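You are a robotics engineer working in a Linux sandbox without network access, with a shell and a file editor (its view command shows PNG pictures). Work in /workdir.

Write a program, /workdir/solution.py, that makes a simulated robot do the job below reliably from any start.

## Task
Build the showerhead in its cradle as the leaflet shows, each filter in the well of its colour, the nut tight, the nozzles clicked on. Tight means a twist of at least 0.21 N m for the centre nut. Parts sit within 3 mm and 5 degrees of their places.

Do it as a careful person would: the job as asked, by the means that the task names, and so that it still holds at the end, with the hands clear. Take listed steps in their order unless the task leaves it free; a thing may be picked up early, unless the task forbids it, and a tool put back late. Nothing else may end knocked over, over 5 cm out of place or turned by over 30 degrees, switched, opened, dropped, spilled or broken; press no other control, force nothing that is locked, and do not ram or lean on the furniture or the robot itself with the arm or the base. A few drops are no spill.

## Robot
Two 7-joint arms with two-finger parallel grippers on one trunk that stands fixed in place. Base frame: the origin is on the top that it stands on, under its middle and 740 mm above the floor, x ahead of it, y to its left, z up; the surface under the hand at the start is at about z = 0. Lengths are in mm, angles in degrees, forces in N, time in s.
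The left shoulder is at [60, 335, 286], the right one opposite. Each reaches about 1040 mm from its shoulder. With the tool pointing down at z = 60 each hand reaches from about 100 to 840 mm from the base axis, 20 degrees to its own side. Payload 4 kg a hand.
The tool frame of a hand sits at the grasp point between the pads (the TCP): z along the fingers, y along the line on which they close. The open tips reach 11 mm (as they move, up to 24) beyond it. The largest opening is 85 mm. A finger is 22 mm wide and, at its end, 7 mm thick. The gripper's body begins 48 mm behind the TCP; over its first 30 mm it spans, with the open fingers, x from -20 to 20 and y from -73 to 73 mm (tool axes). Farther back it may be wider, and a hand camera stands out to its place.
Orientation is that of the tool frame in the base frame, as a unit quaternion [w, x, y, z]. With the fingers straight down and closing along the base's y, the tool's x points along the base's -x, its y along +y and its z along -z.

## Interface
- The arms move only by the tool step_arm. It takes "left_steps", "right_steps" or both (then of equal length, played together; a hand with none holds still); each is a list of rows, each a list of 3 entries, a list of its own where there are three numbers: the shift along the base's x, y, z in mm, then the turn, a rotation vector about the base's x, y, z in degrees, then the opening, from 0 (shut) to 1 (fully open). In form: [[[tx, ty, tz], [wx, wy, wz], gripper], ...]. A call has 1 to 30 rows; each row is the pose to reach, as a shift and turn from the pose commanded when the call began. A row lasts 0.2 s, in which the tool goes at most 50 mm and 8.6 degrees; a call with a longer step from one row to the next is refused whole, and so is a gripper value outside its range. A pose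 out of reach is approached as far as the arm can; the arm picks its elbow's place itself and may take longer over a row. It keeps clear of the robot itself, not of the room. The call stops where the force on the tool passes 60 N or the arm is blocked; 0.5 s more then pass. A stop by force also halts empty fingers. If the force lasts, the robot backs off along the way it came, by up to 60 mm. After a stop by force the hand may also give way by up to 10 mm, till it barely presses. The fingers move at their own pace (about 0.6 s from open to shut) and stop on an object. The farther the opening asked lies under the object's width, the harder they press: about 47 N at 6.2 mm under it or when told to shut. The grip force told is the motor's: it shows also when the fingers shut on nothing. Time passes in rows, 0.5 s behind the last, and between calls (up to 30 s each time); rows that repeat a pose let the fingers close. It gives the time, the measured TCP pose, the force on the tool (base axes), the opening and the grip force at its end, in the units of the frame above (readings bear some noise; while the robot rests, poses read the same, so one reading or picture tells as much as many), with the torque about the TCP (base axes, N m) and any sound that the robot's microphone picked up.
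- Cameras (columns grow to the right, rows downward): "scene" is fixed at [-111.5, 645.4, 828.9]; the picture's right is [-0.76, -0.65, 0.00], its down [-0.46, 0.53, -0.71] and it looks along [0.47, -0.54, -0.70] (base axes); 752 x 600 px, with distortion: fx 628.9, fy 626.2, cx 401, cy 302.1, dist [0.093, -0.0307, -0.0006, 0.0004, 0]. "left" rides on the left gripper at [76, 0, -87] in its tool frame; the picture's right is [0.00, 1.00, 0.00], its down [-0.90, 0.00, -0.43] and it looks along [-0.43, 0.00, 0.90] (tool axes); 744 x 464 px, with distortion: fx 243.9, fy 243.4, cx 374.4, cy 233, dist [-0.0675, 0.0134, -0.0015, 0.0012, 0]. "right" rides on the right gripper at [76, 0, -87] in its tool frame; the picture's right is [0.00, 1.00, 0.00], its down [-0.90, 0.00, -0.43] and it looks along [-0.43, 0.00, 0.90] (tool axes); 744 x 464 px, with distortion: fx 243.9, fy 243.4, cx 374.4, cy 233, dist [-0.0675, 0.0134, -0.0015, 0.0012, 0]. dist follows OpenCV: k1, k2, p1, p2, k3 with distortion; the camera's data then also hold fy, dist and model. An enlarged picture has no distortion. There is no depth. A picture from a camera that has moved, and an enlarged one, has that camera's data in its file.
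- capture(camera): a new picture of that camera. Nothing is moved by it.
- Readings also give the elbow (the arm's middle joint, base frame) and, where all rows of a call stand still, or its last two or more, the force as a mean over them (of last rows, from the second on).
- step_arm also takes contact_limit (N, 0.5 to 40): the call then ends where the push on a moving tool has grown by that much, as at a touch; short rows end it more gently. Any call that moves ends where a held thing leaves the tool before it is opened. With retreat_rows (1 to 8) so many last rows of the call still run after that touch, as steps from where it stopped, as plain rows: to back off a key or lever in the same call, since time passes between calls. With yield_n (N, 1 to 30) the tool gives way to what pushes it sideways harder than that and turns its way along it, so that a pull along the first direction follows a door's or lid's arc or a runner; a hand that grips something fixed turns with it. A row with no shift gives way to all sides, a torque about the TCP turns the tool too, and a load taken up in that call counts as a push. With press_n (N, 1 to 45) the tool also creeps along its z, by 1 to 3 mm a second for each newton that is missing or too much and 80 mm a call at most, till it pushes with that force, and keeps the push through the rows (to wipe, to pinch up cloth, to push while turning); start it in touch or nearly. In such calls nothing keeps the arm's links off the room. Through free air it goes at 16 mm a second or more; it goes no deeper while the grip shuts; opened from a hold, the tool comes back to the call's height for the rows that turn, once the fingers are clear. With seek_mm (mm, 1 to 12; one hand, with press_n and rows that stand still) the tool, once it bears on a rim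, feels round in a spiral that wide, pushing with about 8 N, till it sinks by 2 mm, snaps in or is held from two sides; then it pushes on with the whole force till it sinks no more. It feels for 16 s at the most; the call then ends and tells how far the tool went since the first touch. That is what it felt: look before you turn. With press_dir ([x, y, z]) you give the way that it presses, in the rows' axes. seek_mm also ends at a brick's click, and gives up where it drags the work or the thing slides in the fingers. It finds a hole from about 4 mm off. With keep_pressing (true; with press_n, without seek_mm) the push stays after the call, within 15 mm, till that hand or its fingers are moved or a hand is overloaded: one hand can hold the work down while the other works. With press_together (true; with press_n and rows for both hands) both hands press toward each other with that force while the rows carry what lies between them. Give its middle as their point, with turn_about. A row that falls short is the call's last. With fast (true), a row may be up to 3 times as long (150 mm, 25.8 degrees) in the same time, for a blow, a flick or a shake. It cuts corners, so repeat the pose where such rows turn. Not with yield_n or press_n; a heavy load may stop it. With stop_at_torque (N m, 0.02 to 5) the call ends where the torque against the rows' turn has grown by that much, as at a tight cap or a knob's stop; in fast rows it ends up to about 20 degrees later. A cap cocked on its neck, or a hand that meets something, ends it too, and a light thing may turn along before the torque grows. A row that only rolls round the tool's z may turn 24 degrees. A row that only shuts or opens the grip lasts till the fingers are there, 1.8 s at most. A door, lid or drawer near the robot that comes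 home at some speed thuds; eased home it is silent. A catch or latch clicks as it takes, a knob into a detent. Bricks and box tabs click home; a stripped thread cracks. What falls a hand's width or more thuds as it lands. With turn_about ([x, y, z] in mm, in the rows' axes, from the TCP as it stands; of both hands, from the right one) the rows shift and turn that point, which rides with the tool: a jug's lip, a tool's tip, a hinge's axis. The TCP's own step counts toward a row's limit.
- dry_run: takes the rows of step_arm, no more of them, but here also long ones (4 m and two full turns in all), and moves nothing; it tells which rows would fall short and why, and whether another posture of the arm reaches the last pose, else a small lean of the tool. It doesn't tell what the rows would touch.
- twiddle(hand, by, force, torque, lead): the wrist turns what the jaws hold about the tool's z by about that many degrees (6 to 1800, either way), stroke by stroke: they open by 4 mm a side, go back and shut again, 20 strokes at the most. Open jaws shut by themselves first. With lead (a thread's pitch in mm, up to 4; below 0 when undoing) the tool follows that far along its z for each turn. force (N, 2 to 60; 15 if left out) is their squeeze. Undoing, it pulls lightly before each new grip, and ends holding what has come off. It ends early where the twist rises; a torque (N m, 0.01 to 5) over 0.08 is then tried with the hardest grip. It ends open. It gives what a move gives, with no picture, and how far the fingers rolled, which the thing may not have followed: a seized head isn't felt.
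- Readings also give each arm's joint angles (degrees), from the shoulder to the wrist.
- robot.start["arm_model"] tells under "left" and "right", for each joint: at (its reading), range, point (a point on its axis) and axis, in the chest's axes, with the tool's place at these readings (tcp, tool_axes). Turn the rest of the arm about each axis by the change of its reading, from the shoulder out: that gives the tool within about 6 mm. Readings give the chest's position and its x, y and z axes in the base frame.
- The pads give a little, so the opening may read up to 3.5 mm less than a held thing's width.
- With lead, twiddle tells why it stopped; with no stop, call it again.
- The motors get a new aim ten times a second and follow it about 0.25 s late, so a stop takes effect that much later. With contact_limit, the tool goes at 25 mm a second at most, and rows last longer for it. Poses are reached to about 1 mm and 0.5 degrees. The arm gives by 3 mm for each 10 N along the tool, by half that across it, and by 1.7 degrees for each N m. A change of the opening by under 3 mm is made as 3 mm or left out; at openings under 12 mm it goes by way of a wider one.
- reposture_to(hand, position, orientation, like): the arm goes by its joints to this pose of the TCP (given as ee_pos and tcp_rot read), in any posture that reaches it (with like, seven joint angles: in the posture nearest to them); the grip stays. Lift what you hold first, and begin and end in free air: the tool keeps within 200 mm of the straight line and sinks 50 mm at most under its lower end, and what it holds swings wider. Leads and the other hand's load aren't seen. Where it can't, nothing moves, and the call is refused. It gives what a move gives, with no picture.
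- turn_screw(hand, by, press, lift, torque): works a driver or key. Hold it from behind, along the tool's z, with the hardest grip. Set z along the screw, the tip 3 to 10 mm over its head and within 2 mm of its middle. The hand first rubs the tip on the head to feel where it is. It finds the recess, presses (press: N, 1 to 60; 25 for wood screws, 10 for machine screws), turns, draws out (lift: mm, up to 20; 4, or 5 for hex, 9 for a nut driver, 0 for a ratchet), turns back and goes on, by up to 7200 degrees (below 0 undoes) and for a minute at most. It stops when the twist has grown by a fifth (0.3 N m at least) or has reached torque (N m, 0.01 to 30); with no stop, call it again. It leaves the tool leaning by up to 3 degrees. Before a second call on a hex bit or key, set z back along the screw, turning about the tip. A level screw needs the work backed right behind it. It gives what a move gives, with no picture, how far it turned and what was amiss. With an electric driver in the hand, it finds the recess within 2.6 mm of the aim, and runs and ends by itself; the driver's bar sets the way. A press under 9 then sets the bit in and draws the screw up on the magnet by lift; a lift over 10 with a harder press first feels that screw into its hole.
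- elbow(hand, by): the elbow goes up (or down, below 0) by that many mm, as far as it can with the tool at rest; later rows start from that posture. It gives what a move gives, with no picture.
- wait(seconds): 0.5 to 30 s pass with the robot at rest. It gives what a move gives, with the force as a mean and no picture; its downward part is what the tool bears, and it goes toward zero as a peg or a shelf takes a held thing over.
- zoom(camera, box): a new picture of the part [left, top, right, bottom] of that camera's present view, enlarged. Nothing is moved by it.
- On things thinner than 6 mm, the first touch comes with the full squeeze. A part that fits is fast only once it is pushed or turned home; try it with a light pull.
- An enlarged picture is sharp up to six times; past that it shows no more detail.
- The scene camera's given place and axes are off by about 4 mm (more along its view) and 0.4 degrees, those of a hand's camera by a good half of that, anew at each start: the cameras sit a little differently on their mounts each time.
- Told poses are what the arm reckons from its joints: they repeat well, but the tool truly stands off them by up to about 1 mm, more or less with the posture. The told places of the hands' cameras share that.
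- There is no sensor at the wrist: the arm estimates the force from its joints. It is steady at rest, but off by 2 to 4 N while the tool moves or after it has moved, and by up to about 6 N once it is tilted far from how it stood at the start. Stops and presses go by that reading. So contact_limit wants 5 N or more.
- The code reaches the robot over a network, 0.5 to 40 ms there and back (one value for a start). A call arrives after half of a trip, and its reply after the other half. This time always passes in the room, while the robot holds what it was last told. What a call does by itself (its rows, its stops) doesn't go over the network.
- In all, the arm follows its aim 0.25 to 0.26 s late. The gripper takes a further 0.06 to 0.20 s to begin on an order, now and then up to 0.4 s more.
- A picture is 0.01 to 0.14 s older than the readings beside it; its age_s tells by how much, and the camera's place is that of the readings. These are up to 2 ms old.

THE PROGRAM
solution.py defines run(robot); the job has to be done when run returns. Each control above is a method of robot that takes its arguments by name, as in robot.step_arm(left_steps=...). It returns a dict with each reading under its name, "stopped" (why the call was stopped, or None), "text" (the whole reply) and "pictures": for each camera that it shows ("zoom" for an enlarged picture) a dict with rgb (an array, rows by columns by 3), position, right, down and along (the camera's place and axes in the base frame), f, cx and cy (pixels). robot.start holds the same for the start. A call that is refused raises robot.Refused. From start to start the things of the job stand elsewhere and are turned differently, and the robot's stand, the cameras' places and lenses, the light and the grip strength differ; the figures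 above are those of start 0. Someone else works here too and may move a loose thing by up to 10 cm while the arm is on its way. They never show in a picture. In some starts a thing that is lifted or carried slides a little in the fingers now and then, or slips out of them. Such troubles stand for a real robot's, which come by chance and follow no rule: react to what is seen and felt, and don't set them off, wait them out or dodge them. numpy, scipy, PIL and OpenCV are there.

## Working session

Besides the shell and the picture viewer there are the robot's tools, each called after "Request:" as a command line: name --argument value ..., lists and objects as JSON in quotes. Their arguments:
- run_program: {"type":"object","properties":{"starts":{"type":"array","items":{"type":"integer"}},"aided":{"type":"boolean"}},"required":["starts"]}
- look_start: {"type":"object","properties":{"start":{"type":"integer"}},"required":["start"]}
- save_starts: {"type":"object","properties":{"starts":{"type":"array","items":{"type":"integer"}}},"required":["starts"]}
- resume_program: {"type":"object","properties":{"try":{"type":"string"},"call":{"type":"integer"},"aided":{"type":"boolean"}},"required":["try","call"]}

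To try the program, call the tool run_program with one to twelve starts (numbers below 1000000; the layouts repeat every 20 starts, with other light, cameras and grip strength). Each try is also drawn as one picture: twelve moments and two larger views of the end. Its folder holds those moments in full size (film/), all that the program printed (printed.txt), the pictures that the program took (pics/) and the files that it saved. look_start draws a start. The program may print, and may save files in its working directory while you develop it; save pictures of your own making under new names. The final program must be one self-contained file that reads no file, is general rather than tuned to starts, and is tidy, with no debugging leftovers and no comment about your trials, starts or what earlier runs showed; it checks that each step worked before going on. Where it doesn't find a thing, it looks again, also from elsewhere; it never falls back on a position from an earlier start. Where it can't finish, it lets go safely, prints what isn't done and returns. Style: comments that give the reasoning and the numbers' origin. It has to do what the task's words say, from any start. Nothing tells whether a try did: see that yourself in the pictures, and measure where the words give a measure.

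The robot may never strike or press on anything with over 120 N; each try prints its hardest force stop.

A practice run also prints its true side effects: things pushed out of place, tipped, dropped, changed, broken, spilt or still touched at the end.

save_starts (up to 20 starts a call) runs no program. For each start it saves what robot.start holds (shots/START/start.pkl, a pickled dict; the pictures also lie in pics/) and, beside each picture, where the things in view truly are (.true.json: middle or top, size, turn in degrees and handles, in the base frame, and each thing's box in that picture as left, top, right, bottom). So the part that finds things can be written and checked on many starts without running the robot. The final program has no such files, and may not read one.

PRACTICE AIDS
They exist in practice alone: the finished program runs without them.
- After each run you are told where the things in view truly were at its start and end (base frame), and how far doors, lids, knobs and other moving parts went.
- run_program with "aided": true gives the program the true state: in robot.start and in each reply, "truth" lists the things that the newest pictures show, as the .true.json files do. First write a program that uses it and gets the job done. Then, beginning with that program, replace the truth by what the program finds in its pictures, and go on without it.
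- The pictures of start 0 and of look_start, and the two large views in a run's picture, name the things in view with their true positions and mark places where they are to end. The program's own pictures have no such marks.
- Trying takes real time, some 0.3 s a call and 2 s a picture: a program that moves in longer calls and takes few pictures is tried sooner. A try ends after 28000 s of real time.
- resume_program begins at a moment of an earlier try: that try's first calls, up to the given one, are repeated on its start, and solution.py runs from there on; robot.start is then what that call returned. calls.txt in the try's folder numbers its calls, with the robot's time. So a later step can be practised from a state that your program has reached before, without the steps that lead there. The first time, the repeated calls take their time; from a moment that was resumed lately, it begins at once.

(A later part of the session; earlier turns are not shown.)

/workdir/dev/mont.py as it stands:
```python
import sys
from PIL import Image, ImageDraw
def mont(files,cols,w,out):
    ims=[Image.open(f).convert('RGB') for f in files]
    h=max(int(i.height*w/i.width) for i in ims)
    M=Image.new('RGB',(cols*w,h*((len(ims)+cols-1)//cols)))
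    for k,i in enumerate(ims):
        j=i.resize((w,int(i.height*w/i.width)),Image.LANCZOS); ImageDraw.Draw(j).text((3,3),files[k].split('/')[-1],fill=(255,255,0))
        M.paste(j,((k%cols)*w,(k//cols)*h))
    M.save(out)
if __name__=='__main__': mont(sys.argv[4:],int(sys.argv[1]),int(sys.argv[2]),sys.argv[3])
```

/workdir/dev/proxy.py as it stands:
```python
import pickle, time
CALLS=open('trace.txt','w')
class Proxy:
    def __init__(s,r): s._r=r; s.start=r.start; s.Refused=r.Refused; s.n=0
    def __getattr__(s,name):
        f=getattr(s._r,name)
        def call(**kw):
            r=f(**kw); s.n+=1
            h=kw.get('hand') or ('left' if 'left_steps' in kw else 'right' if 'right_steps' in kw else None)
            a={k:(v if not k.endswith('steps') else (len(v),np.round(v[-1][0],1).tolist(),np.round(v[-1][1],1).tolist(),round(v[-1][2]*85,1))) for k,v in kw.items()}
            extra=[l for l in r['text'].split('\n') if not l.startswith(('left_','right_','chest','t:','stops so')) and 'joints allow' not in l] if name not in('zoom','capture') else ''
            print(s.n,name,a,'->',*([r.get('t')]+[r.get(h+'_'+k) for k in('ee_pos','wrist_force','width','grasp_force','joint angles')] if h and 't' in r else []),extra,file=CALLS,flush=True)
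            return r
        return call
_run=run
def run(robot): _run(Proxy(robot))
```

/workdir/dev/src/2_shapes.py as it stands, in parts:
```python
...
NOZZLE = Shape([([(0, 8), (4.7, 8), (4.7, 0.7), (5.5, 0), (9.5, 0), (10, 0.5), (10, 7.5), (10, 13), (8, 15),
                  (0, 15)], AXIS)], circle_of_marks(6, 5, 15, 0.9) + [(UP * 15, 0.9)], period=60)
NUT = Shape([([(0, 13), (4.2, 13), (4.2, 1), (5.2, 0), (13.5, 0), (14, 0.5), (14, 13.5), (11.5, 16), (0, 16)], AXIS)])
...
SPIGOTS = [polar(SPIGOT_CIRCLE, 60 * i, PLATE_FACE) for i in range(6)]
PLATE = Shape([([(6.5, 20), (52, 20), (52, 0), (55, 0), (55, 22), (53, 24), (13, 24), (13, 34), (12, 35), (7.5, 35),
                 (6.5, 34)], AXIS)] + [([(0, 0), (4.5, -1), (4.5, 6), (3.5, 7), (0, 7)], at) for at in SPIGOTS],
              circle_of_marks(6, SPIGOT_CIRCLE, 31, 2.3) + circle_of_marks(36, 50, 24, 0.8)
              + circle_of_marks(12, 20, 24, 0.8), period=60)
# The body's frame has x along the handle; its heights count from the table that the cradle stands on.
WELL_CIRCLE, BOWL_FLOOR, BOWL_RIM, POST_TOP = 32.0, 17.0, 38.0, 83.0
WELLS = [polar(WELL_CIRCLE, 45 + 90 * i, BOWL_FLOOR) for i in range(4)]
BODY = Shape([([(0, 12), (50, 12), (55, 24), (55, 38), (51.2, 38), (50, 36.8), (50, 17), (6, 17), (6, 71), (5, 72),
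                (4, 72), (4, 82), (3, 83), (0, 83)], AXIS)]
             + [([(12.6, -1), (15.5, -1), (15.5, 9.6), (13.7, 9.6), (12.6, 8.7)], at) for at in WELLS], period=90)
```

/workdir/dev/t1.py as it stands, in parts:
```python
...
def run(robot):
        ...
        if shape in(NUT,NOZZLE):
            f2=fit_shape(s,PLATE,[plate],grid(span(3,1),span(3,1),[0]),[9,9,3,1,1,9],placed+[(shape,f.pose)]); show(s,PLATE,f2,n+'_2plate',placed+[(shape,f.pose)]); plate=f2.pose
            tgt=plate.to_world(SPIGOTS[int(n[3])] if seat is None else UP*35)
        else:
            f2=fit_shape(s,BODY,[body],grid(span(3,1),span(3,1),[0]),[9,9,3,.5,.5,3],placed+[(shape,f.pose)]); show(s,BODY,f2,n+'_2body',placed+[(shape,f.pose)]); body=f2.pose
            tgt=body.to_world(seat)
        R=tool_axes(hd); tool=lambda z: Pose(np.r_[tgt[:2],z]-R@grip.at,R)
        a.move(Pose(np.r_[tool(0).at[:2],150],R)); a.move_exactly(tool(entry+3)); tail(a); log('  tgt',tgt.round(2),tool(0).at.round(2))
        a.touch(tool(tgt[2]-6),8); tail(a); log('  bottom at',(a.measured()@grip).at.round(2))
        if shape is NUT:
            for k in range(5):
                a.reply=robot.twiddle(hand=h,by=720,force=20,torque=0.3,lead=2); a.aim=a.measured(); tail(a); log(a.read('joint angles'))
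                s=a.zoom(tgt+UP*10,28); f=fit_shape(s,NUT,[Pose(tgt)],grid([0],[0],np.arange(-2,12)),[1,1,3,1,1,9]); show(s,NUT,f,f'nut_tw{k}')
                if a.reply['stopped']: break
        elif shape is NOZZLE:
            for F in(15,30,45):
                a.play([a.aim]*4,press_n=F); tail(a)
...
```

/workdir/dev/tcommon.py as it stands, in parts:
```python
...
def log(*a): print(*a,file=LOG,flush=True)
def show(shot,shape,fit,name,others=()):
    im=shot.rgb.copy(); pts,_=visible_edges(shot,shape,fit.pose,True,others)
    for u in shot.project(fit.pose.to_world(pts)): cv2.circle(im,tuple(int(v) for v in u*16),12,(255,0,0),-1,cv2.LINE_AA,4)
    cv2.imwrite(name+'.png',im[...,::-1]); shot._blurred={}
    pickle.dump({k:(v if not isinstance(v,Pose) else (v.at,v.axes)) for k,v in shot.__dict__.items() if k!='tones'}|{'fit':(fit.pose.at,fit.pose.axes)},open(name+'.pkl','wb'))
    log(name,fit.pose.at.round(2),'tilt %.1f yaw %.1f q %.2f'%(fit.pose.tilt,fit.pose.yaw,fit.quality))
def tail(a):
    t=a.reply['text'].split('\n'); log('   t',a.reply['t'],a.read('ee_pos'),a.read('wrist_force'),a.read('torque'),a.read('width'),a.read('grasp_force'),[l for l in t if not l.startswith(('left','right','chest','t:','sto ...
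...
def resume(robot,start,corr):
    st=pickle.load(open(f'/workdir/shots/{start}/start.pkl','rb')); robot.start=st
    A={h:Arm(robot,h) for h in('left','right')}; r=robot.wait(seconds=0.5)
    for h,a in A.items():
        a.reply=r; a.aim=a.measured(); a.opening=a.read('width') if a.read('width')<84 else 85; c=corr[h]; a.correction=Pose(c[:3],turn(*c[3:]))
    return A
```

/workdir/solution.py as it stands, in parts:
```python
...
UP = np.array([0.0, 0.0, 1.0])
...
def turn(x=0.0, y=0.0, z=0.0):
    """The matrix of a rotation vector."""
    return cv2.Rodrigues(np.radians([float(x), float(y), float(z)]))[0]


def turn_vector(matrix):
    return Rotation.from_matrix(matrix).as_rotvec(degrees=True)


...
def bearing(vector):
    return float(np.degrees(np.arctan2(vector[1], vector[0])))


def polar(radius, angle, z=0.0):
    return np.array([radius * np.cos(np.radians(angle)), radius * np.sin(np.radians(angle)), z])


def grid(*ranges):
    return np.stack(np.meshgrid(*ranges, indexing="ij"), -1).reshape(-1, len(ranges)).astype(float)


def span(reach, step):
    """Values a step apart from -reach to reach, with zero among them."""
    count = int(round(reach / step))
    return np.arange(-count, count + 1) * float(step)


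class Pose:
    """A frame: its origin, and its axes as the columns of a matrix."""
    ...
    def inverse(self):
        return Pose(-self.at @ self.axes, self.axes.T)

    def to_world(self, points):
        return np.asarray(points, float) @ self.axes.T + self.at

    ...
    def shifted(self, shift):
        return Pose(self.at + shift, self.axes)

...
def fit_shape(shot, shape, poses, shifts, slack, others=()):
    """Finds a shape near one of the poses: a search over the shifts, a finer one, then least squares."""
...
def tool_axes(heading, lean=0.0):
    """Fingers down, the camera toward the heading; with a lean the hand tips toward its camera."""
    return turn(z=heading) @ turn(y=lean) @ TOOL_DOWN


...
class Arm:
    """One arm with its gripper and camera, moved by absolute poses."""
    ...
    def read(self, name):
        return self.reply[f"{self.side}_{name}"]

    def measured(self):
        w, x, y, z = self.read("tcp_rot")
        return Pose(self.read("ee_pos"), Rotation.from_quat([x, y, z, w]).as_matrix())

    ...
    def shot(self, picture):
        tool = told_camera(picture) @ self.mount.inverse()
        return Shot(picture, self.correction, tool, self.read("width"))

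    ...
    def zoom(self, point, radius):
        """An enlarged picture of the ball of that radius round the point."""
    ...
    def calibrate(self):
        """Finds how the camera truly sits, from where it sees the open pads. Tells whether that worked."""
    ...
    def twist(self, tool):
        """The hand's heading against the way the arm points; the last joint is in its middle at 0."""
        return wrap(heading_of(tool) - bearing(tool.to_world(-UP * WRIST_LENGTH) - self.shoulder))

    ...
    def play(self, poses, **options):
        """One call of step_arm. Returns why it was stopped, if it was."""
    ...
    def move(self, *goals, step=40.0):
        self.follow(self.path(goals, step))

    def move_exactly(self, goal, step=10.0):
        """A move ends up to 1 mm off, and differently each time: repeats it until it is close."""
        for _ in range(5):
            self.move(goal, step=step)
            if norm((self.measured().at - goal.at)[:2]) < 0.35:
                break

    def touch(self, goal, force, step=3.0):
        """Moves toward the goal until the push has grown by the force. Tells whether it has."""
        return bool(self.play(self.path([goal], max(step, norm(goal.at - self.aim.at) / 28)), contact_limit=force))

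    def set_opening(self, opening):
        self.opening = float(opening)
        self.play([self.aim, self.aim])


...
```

```bash
cd /workdir && cat > dev/t3.py <<'EOF'
def run(robot):
    A=resume(robot,11,{'left':[0.64,0.64,-2.04,-0.01,0.13,0.28],'right':[1.88,-2.54,-3.33,-0.01,0.07,0.11]})
    a=A['left']; plate=Pose([320,-49.5,38],turn(z=22)); placed=[(NUT,Pose([320,-49.5,73]))]
    for i,(p,k) in enumerate((([218,16,0],1),([187,-67,0],0))):
        p=np.array(p,float); n=f'noz{i}'; shape=NOZZLE; hd=0; tipz=3
        a.opening=44
        a.move(Pose(p+UP*150,tool_axes(hd)),Pose(p+UP*(tipz+24+45),tool_axes(hd)))
        s=a.zoom(p+shape.middle,shape.radius+14)
        f=fit_shape(s,shape,[Pose(p)],grid(span(6,1),span(6,1),[0]),[9,9,3,.3,.3,9]); show(s,shape,f,n+'_0pre')
        a.move_exactly(Pose(np.r_[f.pose.at[:2],tipz+24],tool_axes(hd)),15); a.set_opening(0); tail(a)
        tgt=plate.to_world(SPIGOTS[k]); hd=bearing(tgt-plate.at)
        if abs(a.twist(Pose(tgt,tool_axes(hd))))>150: hd+=180
        a.move(Pose(np.r_[a.aim.at[:2],150],a.aim.axes),Pose(np.r_[(plate.at-polar(45,hd))[:2],150],tool_axes(hd)))
        s=a.zoom(a.aim.at-UP*(24+tipz)+shape.middle,shape.radius+10)
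        f=fit_shape(s,shape,[Pose(s.tool.at-UP*(24+tipz))],grid(span(3,1),span(3,1),[0]),[9,9,3,5,5,9]); show(s,shape,f,n+'_1held')
        grip=s.tool.inverse()@f.pose; log('  grip',grip.at.round(2),grip.axes[:,2].round(3))
        s=a.zoom(plate.at+UP*20,66); o=placed+[(shape,f.pose)]
        f2=fit_shape(s,PLATE,[plate],grid(span(3,1),span(3,1),[0]),[9,9,3,1,1,9],o); show(s,PLATE,f2,n+'_2plate',o); plate=f2.pose
        tgt=plate.to_world(SPIGOTS[k])
        R=tool_axes(hd); tool=lambda z: Pose(np.r_[tgt[:2],z]-R@grip.at,R)
        a.move(Pose(np.r_[tool(0).at[:2],150],R)); a.move_exactly(tool(72)); tail(a); log('  tgt',tgt.round(2),tool(0).at.round(2))
        a.touch(tool(56),8); tail(a); log('  bottom at',(a.measured()@grip).at.round(2))
        for F in(15,25,35,45):
            a.play([a.aim]*4,press_n=F); tail(a); log('  bottom at',(a.measured()@grip).at.round(2), {k:v for k,v in a.reply.items() if not k.startswith(('left','right','chest','text'))})
            if 'click' in a.reply['text']: break
        s=a.zoom(tgt+shape.middle,shape.radius+12)
        f=fit_shape(s,shape,[Pose(tgt)],grid(span(2,1),span(2,1),span(3,1)),[9,9,3,3,3,9],placed); show(s,shape,f,n+'_3press',placed)
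        for j in range(14 if i else 6):
            a.play([a.aim.shifted(UP*1)]*3); tail(a)
        a.set_opening(a.read('width')+6); tail(a)
        a.move(a.aim.shifted(UP*30),step=10)
        s=a.zoom(tgt+shape.middle,shape.radius+12)
        f=fit_shape(s,shape,[Pose(tgt)],grid(span(2,1),span(2,1),span(3,1)),[9,9,3,3,3,9],placed); show(s,shape,f,n+'_4set',placed)
        placed.append((shape,f.pose))
        a.move(Pose(np.r_[a.aim.at[:2],150],a.aim.axes))
EOF
sed -i 's/WELL_CIRCLE, BOWL_FLOOR, BOWL_RIM, POST_TOP = 32.0, 17.0/WELL_CIRCLE, BOWL_FLOOR, BOWL_RIM, POST_TOP = 32.0, 18.0/; s/(50, 17), (6, 17)/(50, 18), (6, 18)/; s/(15.5, 9.6), (13.7, 9.6), (12.6, 8.7)/(15.5, 8.6), (13.7, 8.6), (12.6, 7.7)/' dev/src/2_shapes.py
cat dev/src/[1-5]*.py dev/tcommon.py dev/t3.py dev/proxy.py > solution.py
```

```text
(no output)
```

Request:
resume_program --try "009_start11" --call 160

```text
start 11: the program crashed; ended at 416 s after 25 calls; force stops 0; side effects: none; picture: runs/011_start11/film.png
truly, at the start (base frame, mm): post seal middle [238.0, 161.0, 12.0], turned 156.0 degrees; cotton filter middle [406.0, 225.0, 12.0], turned -58.0 degrees; carbon filter middle [383.0, 172.0, 12.0], turned 121.0 degrees; citrus filter middle [222.0, -178.0, 12.0], turned 163.0 degrees; mineral filter middle [163.0, 50.0, 12.0], turned 20.0 degrees; diffuser disc middle [298.0, 265.0, 8.0], turned 3.0 degrees; spray plate middle [375.0, -249.0, 18.0], turned 67.0 degrees; nozzle middle [244.0, -354.0, 8.0], turned 40.0 degrees; nozzle middle [119.0, -198.0, 8.0], turned -29.0 degrees; nozzle middle [218.0, 16.0, 8.0], turned 140.0 degrees; nozzle middle [187.0, -67.0, 8.0], turned -123.0 degrees; nozzle middle [241.0, -231.0, 8.0], turned 98.0 degrees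; nozzle middle [189.0, -249.0, 8.0], turned 66.0 degrees; centre nut middle [397.0, 77.0, 8.0], turned -32.0 degrees; hose clips box middle [760.0, -580.0, 35.0], turned -86.0 degrees; showerhead body middle [394.0, -50.0, 48.0], turned -90.0 degrees
truly, at the end (base frame, mm): spray plate middle [321.0, -49.0, 55.0], turned 82.0 degrees; nozzle middle [244.0, -354.0, 8.0], turned 40.0 degrees; nozzle middle [119.0, -198.0, 8.0], turned -29.0 degrees; nozzle middle [326.0, -13.0, 70.0], turned -130.0 degrees; nozzle middle [187.0, -67.0, 8.0], turned -123.0 degrees; nozzle middle [241.0, -231.0, 8.0], turned 98.0 degrees; nozzle middle [189.0, -249.0, 8.0], turned 66.0 degrees; centre nut middle [320.0, -49.0, 81.0], turned -99.0 degrees; showerhead body middle [395.0, -50.0, 48.0], turned -90.0 degrees; shower leaflet middle [690.0, 219.0, 133.0], turned -99.0 degrees
Traceback (most recent call last):
  File "solution.py", line 650, in run
    def run(robot): _run(Proxy(robot))
                    ~~~~^^^^^^^^^^^^^^
  File "solution.py", line 630, in run
    a.move(a.aim.shifted(UP*30),step=10)
    ~~~~~~^^^^^^^^^^^^^^^^^^^^^^^^^^^^^^
  File "solution.py", line 564, in move
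    self.follow(self.path(goals, step))
    ~~~~~~~~~~~^^^^^^^^^^^^^^^^^^^^^^^^
  File "solution.py", line 558, in follow
    raise Setback(stopped or f"the {self.side} arm fell short")
<run_path>.Setback: the left arm fell short
```

```bash
cd /workdir/runs/011_start11 && ls && cat log.txt && tail -14 trace.txt | cut -c1-420 && python3 ../../dev/mont.py 2 700 /tmp/m.png noz0_*.png
```

```text
calls.txt
film
film.png
log.txt
noz0_0pre.pkl
noz0_0pre.png
noz0_1held.pkl
noz0_1held.png
noz0_2plate.pkl
noz0_2plate.png
noz0_3press.pkl
noz0_3press.png
pics
printed.txt
solution.py
trace.txt
noz0_0pre [2.1794e+02 1.6330e+01 1.0000e-01] tilt 0.0 yaw 20.4 q 0.95
   t 391.7 [218.2, 16.4, 27.3] [-0.5, 0.8, 1.0] [-0.16, -0.15, -0.04] 20.0 48.3 []
noz0_1held [313.41 -95.14 122.91] tilt 0.3 yaw -17.7 q 0.72
  grip [-2.000e-02 -0.000e+00  2.703e+01] [-0.001 -0.002 -1.   ]
noz0_2plate [320.2  -48.76  38.11] tilt 0.2 yaw 21.8 q 0.67
   t 398.5 [325.3, -13.0, 99.4] [-0.4, -0.7, 2.3] [0.15, 0.03, -0.04] 20.0 47.8 []
  tgt [325.41 -13.08  62.03] [325.41 -13.07  27.03]
   t 399.9 [325.8, -13.9, 94.7] [-1.5, 0.2, 2.8] [0.04, -0.1, 0.04] 20.0 47.4 ["stopped in row 5 (left hand): the force on the tool changed by as much as was asked; the commanded pose now lies on the row's line, as far along as the tool got"]
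  bottom at [325.73 -13.83  67.67]
   t 401.2 [325.9, -13.8, 94.6] [-3.4, 1.5, 14.6] [0.11, -0.05, 0.05] 20.0 47.7 []
  bottom at [325.86 -13.85  67.57] {'stopped': None, 't': 401.2, 'pictures': {}}
   t 402.6 [326.0, -14.3, 91.1] [-4.6, 2.9, 20.5] [0.07, -0.15, 0.05] 19.6 47.9 []
  bottom at [325.88 -14.35  64.07] {'stopped': None, 't': 402.6, 'pictures': {}}
   t 403.9 [326.0, -13.9, 86.3] [-5.9, 6.1, 31.0] [-0.06, -0.09, 0.03] 19.6 48.0 ['heard: snap']
  bottom at [325.99 -14.07  59.27] {'stopped': None, 't': 403.9, 'heard': 'snap', 'pictures': {}}
   t 405.2 [326.2, -14.1, 86.2] [-8.4, 9.1, 45.0] [-0.01, -0.03, 0.06] 19.6 47.1 []
  bottom at [326.15 -14.3   59.17] {'stopped': None, 't': 405.2, 'pictures': {}}
noz0_3press [326.06 -13.36  62.76] tilt 2.8 yaw -9.8 q 0.77
   t 406.4 [326.2, -14.3, 86.2] [-8.3, 8.7, 43.0] [-0.04, -0.04, 0.09] 19.6 47.6 []
   t 407.5 [326.2, -14.3, 86.2] [-7.7, 6.5, 40.3] [-0.06, -0.02, 0.14] 19.6 47.8 []
   t 408.6 [326.1, -14.4, 86.2] [-7.4, 5.9, 38.1] [-0.06, -0.05, 0.16] 19.6 48.3 []
   t 409.8 [326.0, -14.6, 86.4] [-7.0, 5.4, 36.0] [-0.07, -0.06, 0.16] 19.6 47.9 []
   t 410.9 [326.0, -14.6, 86.4] [-6.7, 5.0, 33.9] [-0.07, -0.07, 0.18] 19.6 47.7 []
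   t 412.0 [326.0, -14.7, 86.4] [-6.3, 4.4, 31.7] [-0.08, -0.09, 0.18] 19.6 48.0 []
   t 414.3 [325.7, -14.3, 86.5] [-1.0, 0.4, 2.0] [-0.05, -0.12, 0.03] 25.2 0.1 []
12 step_arm {'left_steps': (6, [0.0, -0.0, -16.1], [-0.1, -0.0, 0.1], 0.0), 'contact_limit': 8} -> 399.9 [325.8, -13.9, 94.7] [-1.5, 0.2, 2.8] 20.0 47.4 [65.5, 33.4, 19.4, 106.4, -15.6, 43.0, -119.8] ["stopped in row 5 (left hand): the force on the tool changed by as much as was asked; the commanded pose now lies on the row's line, as far along as the tool got"]
13 step_arm {'left_steps': (4, [0.0, 0.0, 0.0], [0.0, 0.0, 0.0], 0.0), 'press_n': 15} -> 401.2 [325.9, -13.8, 94.6] [-3.4, 1.5, 14.6] 20.0 47.7 [65.4, 33.3, 19.3, 106.6, -15.8, 42.8, -119.6] []
14 step_arm {'left_steps': (4, [0.0, 0.0, 0.0], [0.0, 0.0, 0.0], 0.0), 'press_n': 25} -> 402.6 [326.0, -14.3, 91.1] [-4.6, 2.9, 20.5] 19.6 47.9 [65.2, 33.8, 19.2, 106.6, -16.0, 42.3, -119.4] []
15 step_arm {'left_steps': (4, [0.0, 0.0, 0.0], [0.0, 0.0, 0.0], 0.0), 'press_n': 35} -> 403.9 [326.0, -13.9, 86.3] [-5.9, 6.1, 31.0] 19.6 48.0 [65.0, 34.1, 18.9, 107.1, -16.3, 41.2, -119.1] ['heard: snap']
16 step_arm {'left_steps': (4, [0.0, 0.0, 0.0], [0.0, 0.0, 0.0], 0.0), 'press_n': 45} -> 405.2 [326.2, -14.1, 86.2] [-8.4, 9.1, 45.0] 19.6 47.1 [64.9, 34.1, 18.8, 107.2, -16.4, 41.1, -119.0] []
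17 zoom {'camera': 'left', 'box': [306, 236, 439, 319]} -> 
18 step_arm {'left_steps': (3, [0.0, 0.0, 1.0], [0.0, 0.0, 0.0], 0.0)} -> 406.4 [326.2, -14.3, 86.2] [-8.3, 8.7, 43.0] 19.6 47.6 [65.0, 34.1, 18.8, 107.2, -16.5, 41.1, -119.0] []
19 step_arm {'left_steps': (3, [0.0, 0.0, 1.0], [0.0, 0.0, 0.0], 0.0)} -> 407.5 [326.2, -14.3, 86.2] [-7.7, 6.5, 40.3] 19.6 47.8 [64.9, 34.1, 18.8, 107.2, -16.5, 41.0, -119.0] []
20 step_arm {'left_steps': (3, [0.0, 0.0, 1.0], [0.0, 0.0, 0.0], 0.0)} -> 408.6 [326.1, -14.4, 86.2] [-7.4, 5.9, 38.1] 19.6 48.3 [64.9, 34.1, 18.8, 107.2, -16.5, 41.0, -119.0] []
21 step_arm {'left_steps': (3, [0.0, 0.0, 1.0], [0.0, 0.0, 0.0], 0.0)} -> 409.8 [326.0, -14.6, 86.4] [-7.0, 5.4, 36.0] 19.6 47.9 [65.0, 34.1, 18.9, 107.2, -16.5, 41.0, -119.1] []
22 step_arm {'left_steps': (3, [0.0, 0.0, 1.0], [0.0, 0.0, 0.0], 0.0)} -> 410.9 [326.0, -14.6, 86.4] [-6.7, 5.0, 33.9] 19.6 47.7 [65.0, 34.1, 18.9, 107.2, -16.5, 41.0, -119.1] []
23 step_arm {'left_steps': (3, [0.0, 0.0, 1.0], [0.0, 0.0, 0.0], 0.0)} -> 412.0 [326.0, -14.7, 86.4] [-6.3, 4.4, 31.7] 19.6 48.0 [65.0, 34.1, 18.9, 107.2, -16.5, 41.1, -119.2] []
24 step_arm {'left_steps': (2, [0.0, 0.0, 0.0], [0.0, 0.0, 0.0], 25.6)} -> 414.3 [325.7, -14.3, 86.5] [-1.0, 0.4, 2.0] 25.2 0.1 [65.3, 34.2, 19.1, 107.0, -16.3, 41.3, -119.4] []
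25 step_arm {'left_steps': (4, [0.0, 0.0, 30.0], [0.0, 0.0, 0.0], 25.6)} -> 415.6 [325.9, -12.6, 101.8] [0.0, 1.6, -2.3] 25.2 0.1 [65.7, 32.5, 19.8, 106.4, -15.4, 43.7, -119.6] []
```

View /tmp/m.png

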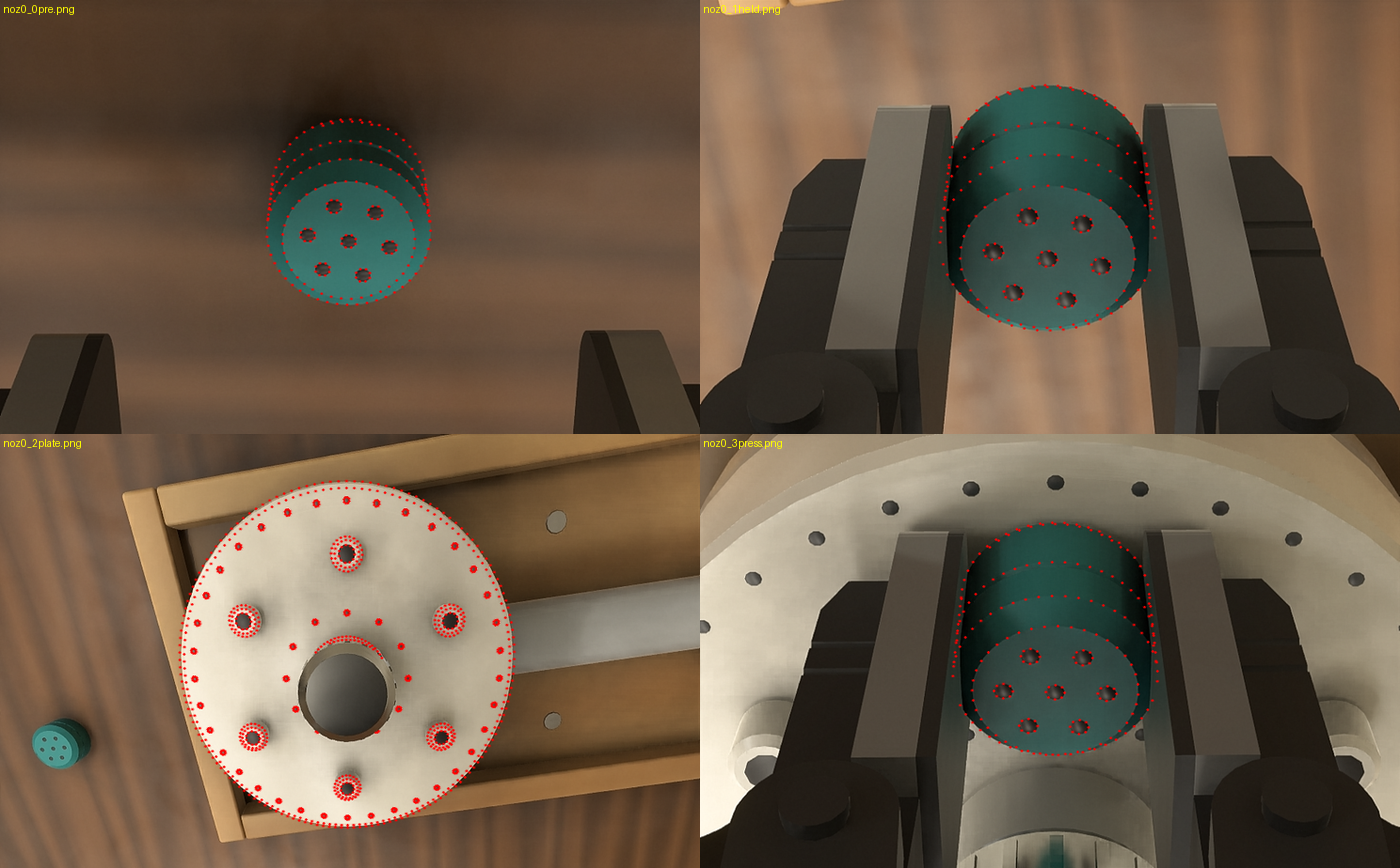

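```bash
cd /workdir && ls runs/006_start3/pics runs/006_start3 runs/005_start10/pics| tr '\n' ' ' ; cat runs/006_start3/calls.txt | cut -c1-100 | head -30; cat runs/006_start3/pics/000_left.json | head -c 900; python3 dev/mont.py 2 700 /tmp/m.png runs/009_start11/nut_tw*.png
```

```text
runs/005_start10/pics: 000_left.json 000_left.png 000_right.json 000_right.png 000_scene.json 000_scene.png 006_zoom.json 006_zoom.png 009_zoom.json 009_zoom.png 010_zoom.json 010_zoom.png 014_right.json 014_right.png 015_zoom.json 015_zoom.png 019_right.json 019_right.png 020_zoom.json 020_zoom.png 024_left.json 024_left.png 025_zoom.json 025_zoom.png 027_left.json 027_left.png 028_zoom.json 028_zoom.png 039_right.json 039_right.png 040_zoom.json 040_zoom.png 045_right.json 045_right.png 046_zoom.json 046_zoom.png 049_left.json 049_left.png 050_zoom.json 050_zoom.png 053_left.json 053_left.png 054_zoom.json 054_zoom.png 064_right.json 064_right.png 065_zoom.json 065_zoom.png 070_right.json 070_right.png 071_zoom.json 071_zoom.png 075_left.json 075_left.png 076_zoom.json 076_zoom.png 078_left.json 078_left.png 079_zoom.json 079_zoom.png 090_right.json 090_right.png 091_zoom.json 091_zoom.png 096_right.json 096_right.png 097_zoom.json 097_zoom.png 101_left.json 101_left.png 102_zoom.json 102_zoom.png 104_left.json 104_left.png 105_zoom.json 105_zoom.png 116_right.json 116_right.png 117_zoom.json 117_zoom.png 122_right.json 122_right.png 123_zoom.json 123_zoom.png 127_left.json 127_left.png 128_zoom.json 128_zoom.png 130_left.json 130_left.png 131_zoom.json 131_zoom.png  runs/006_start3: c.pkl calls.txt film film.png fing2_right.pkl fing2_right.png fing_left.pkl fing_left.png fing_right.pkl fing_right.png pics plate0.pkl plate0.png plate1.pkl plate1.png plate2.pkl plate2.png plate3.pkl plate3.png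 plate4.pkl plate4.png plate5.pkl plate5.png plate6.pkl plate6.png printed.txt solution.py  runs/006_start3/pics: 000_left.json 000_left.png 000_right.json 000_right.png 000_scene.json 000_scene.png 002_zoom.json 002_zoom.png 003_zoom.json 003_zoom.png 005_right.json 005_right.png 006_zoom.json 006_zoom.png 009_right.json 009_right.png 010_zoom.json 010_zoom.png 012_right.json 012_right.png 013_zoom.json 013_zoom.png 016_right.json 016_right.png 017_zoom.json 017_zoom.png 019_right.json 019_right.png 020_zoom.json 020_zoom.png 023_right.json 023_right.png 024_zoom.json 024_zoom.png 026_right.json 026_right.png 027_zoom.json 027_zoom.png 031_zoom.json 031_zoom.png 1 1.7 s step_arm
2 1.8 s zoom
3 2.1 s zoom
4 3.9 s step_arm
5 4.0 s capture
6 4.0 s zoom
7 7.1 s step_arm
8 7.2 s capture
9 7.2 s zoom
10 10.5 s step_arm
11 10.6 s capture
12 10.6 s zoom
13 13.3 s step_arm
14 13.4 s capture
15 13.4 s zoom
16 16.5 s step_arm
17 16.5 s capture
18 16.6 s zoom
19 19.7 s step_arm
20 19.7 s capture
21 19.7 s zoom
22 23.0 s step_arm
23 23.0 s capture
24 23.0 s zoom
25 24.7 s step_arm
26 26.0 s step_arm
27 26.1 s zoom
{"position": [342.6, 189.4, 433.1], "right": [0.0016, 1.0, 0.0001], "down": [0.9014, -0.0015, 0.433], "along": [0.433, -0.0005, -0.9014], "f": 243.9, "cx": 374.4, "cy": 233.0, "fy": 243.4, "dist": [-0.0675, 0.0134, -0.0015, 0.0012, 0], "model": "radial", "age_s": 0.102}
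```

View /tmp/m.png

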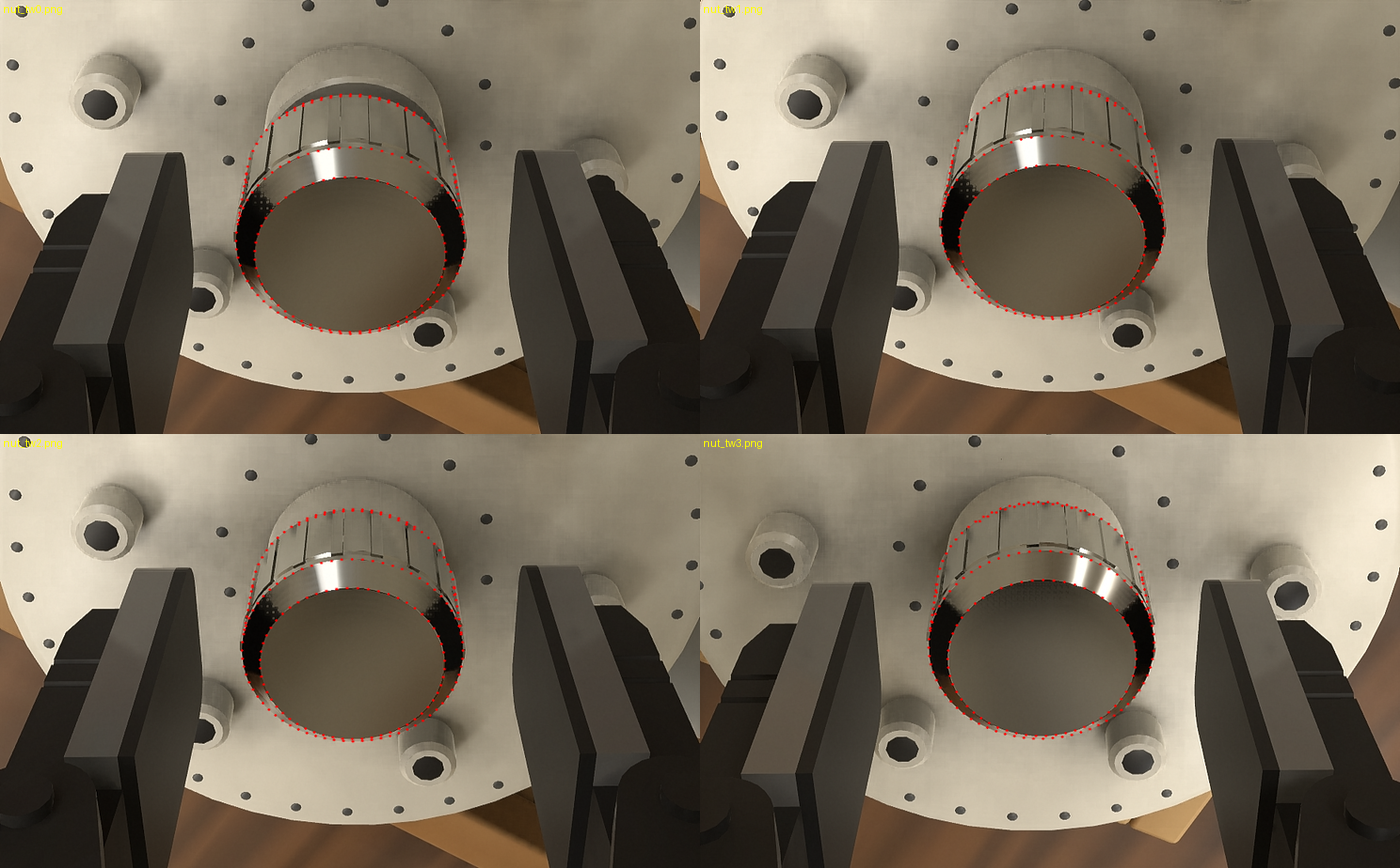

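```bash
cd /workdir && cat > dev/t4.py <<'EOF'
def run(robot):
    A={h:Arm(robot,h) for h in('left','right')}; out=[]
    def snap(a):
        p=robot.capture(camera=a.side)['pictures'][a.side]; s=a.shot(p)
        out.append((p,(a.correction.at,a.correction.axes),(s.tool.at,s.tool.axes)))
    for a in A.values():
        log(a.calibrate(),a.correction.at.round(2),turn_vector(a.correction.axes).round(2)); snap(a)
    for a in A.values():
        s=np.sign(a.shoulder[1])
        for x,y,h in((560,280,0),(260,130,0),(300,520,40)):
            try: a.move(Pose([x,s*y,330],tool_axes(s*h)))
            except Setback as e: log(e)
            snap(a)
    pickle.dump(out,open('survey.pkl','wb'))
EOF
cat dev/src/[1-5]*.py dev/tcommon.py dev/t4.py dev/proxy.py > solution.py
```

```text
(no output)
```

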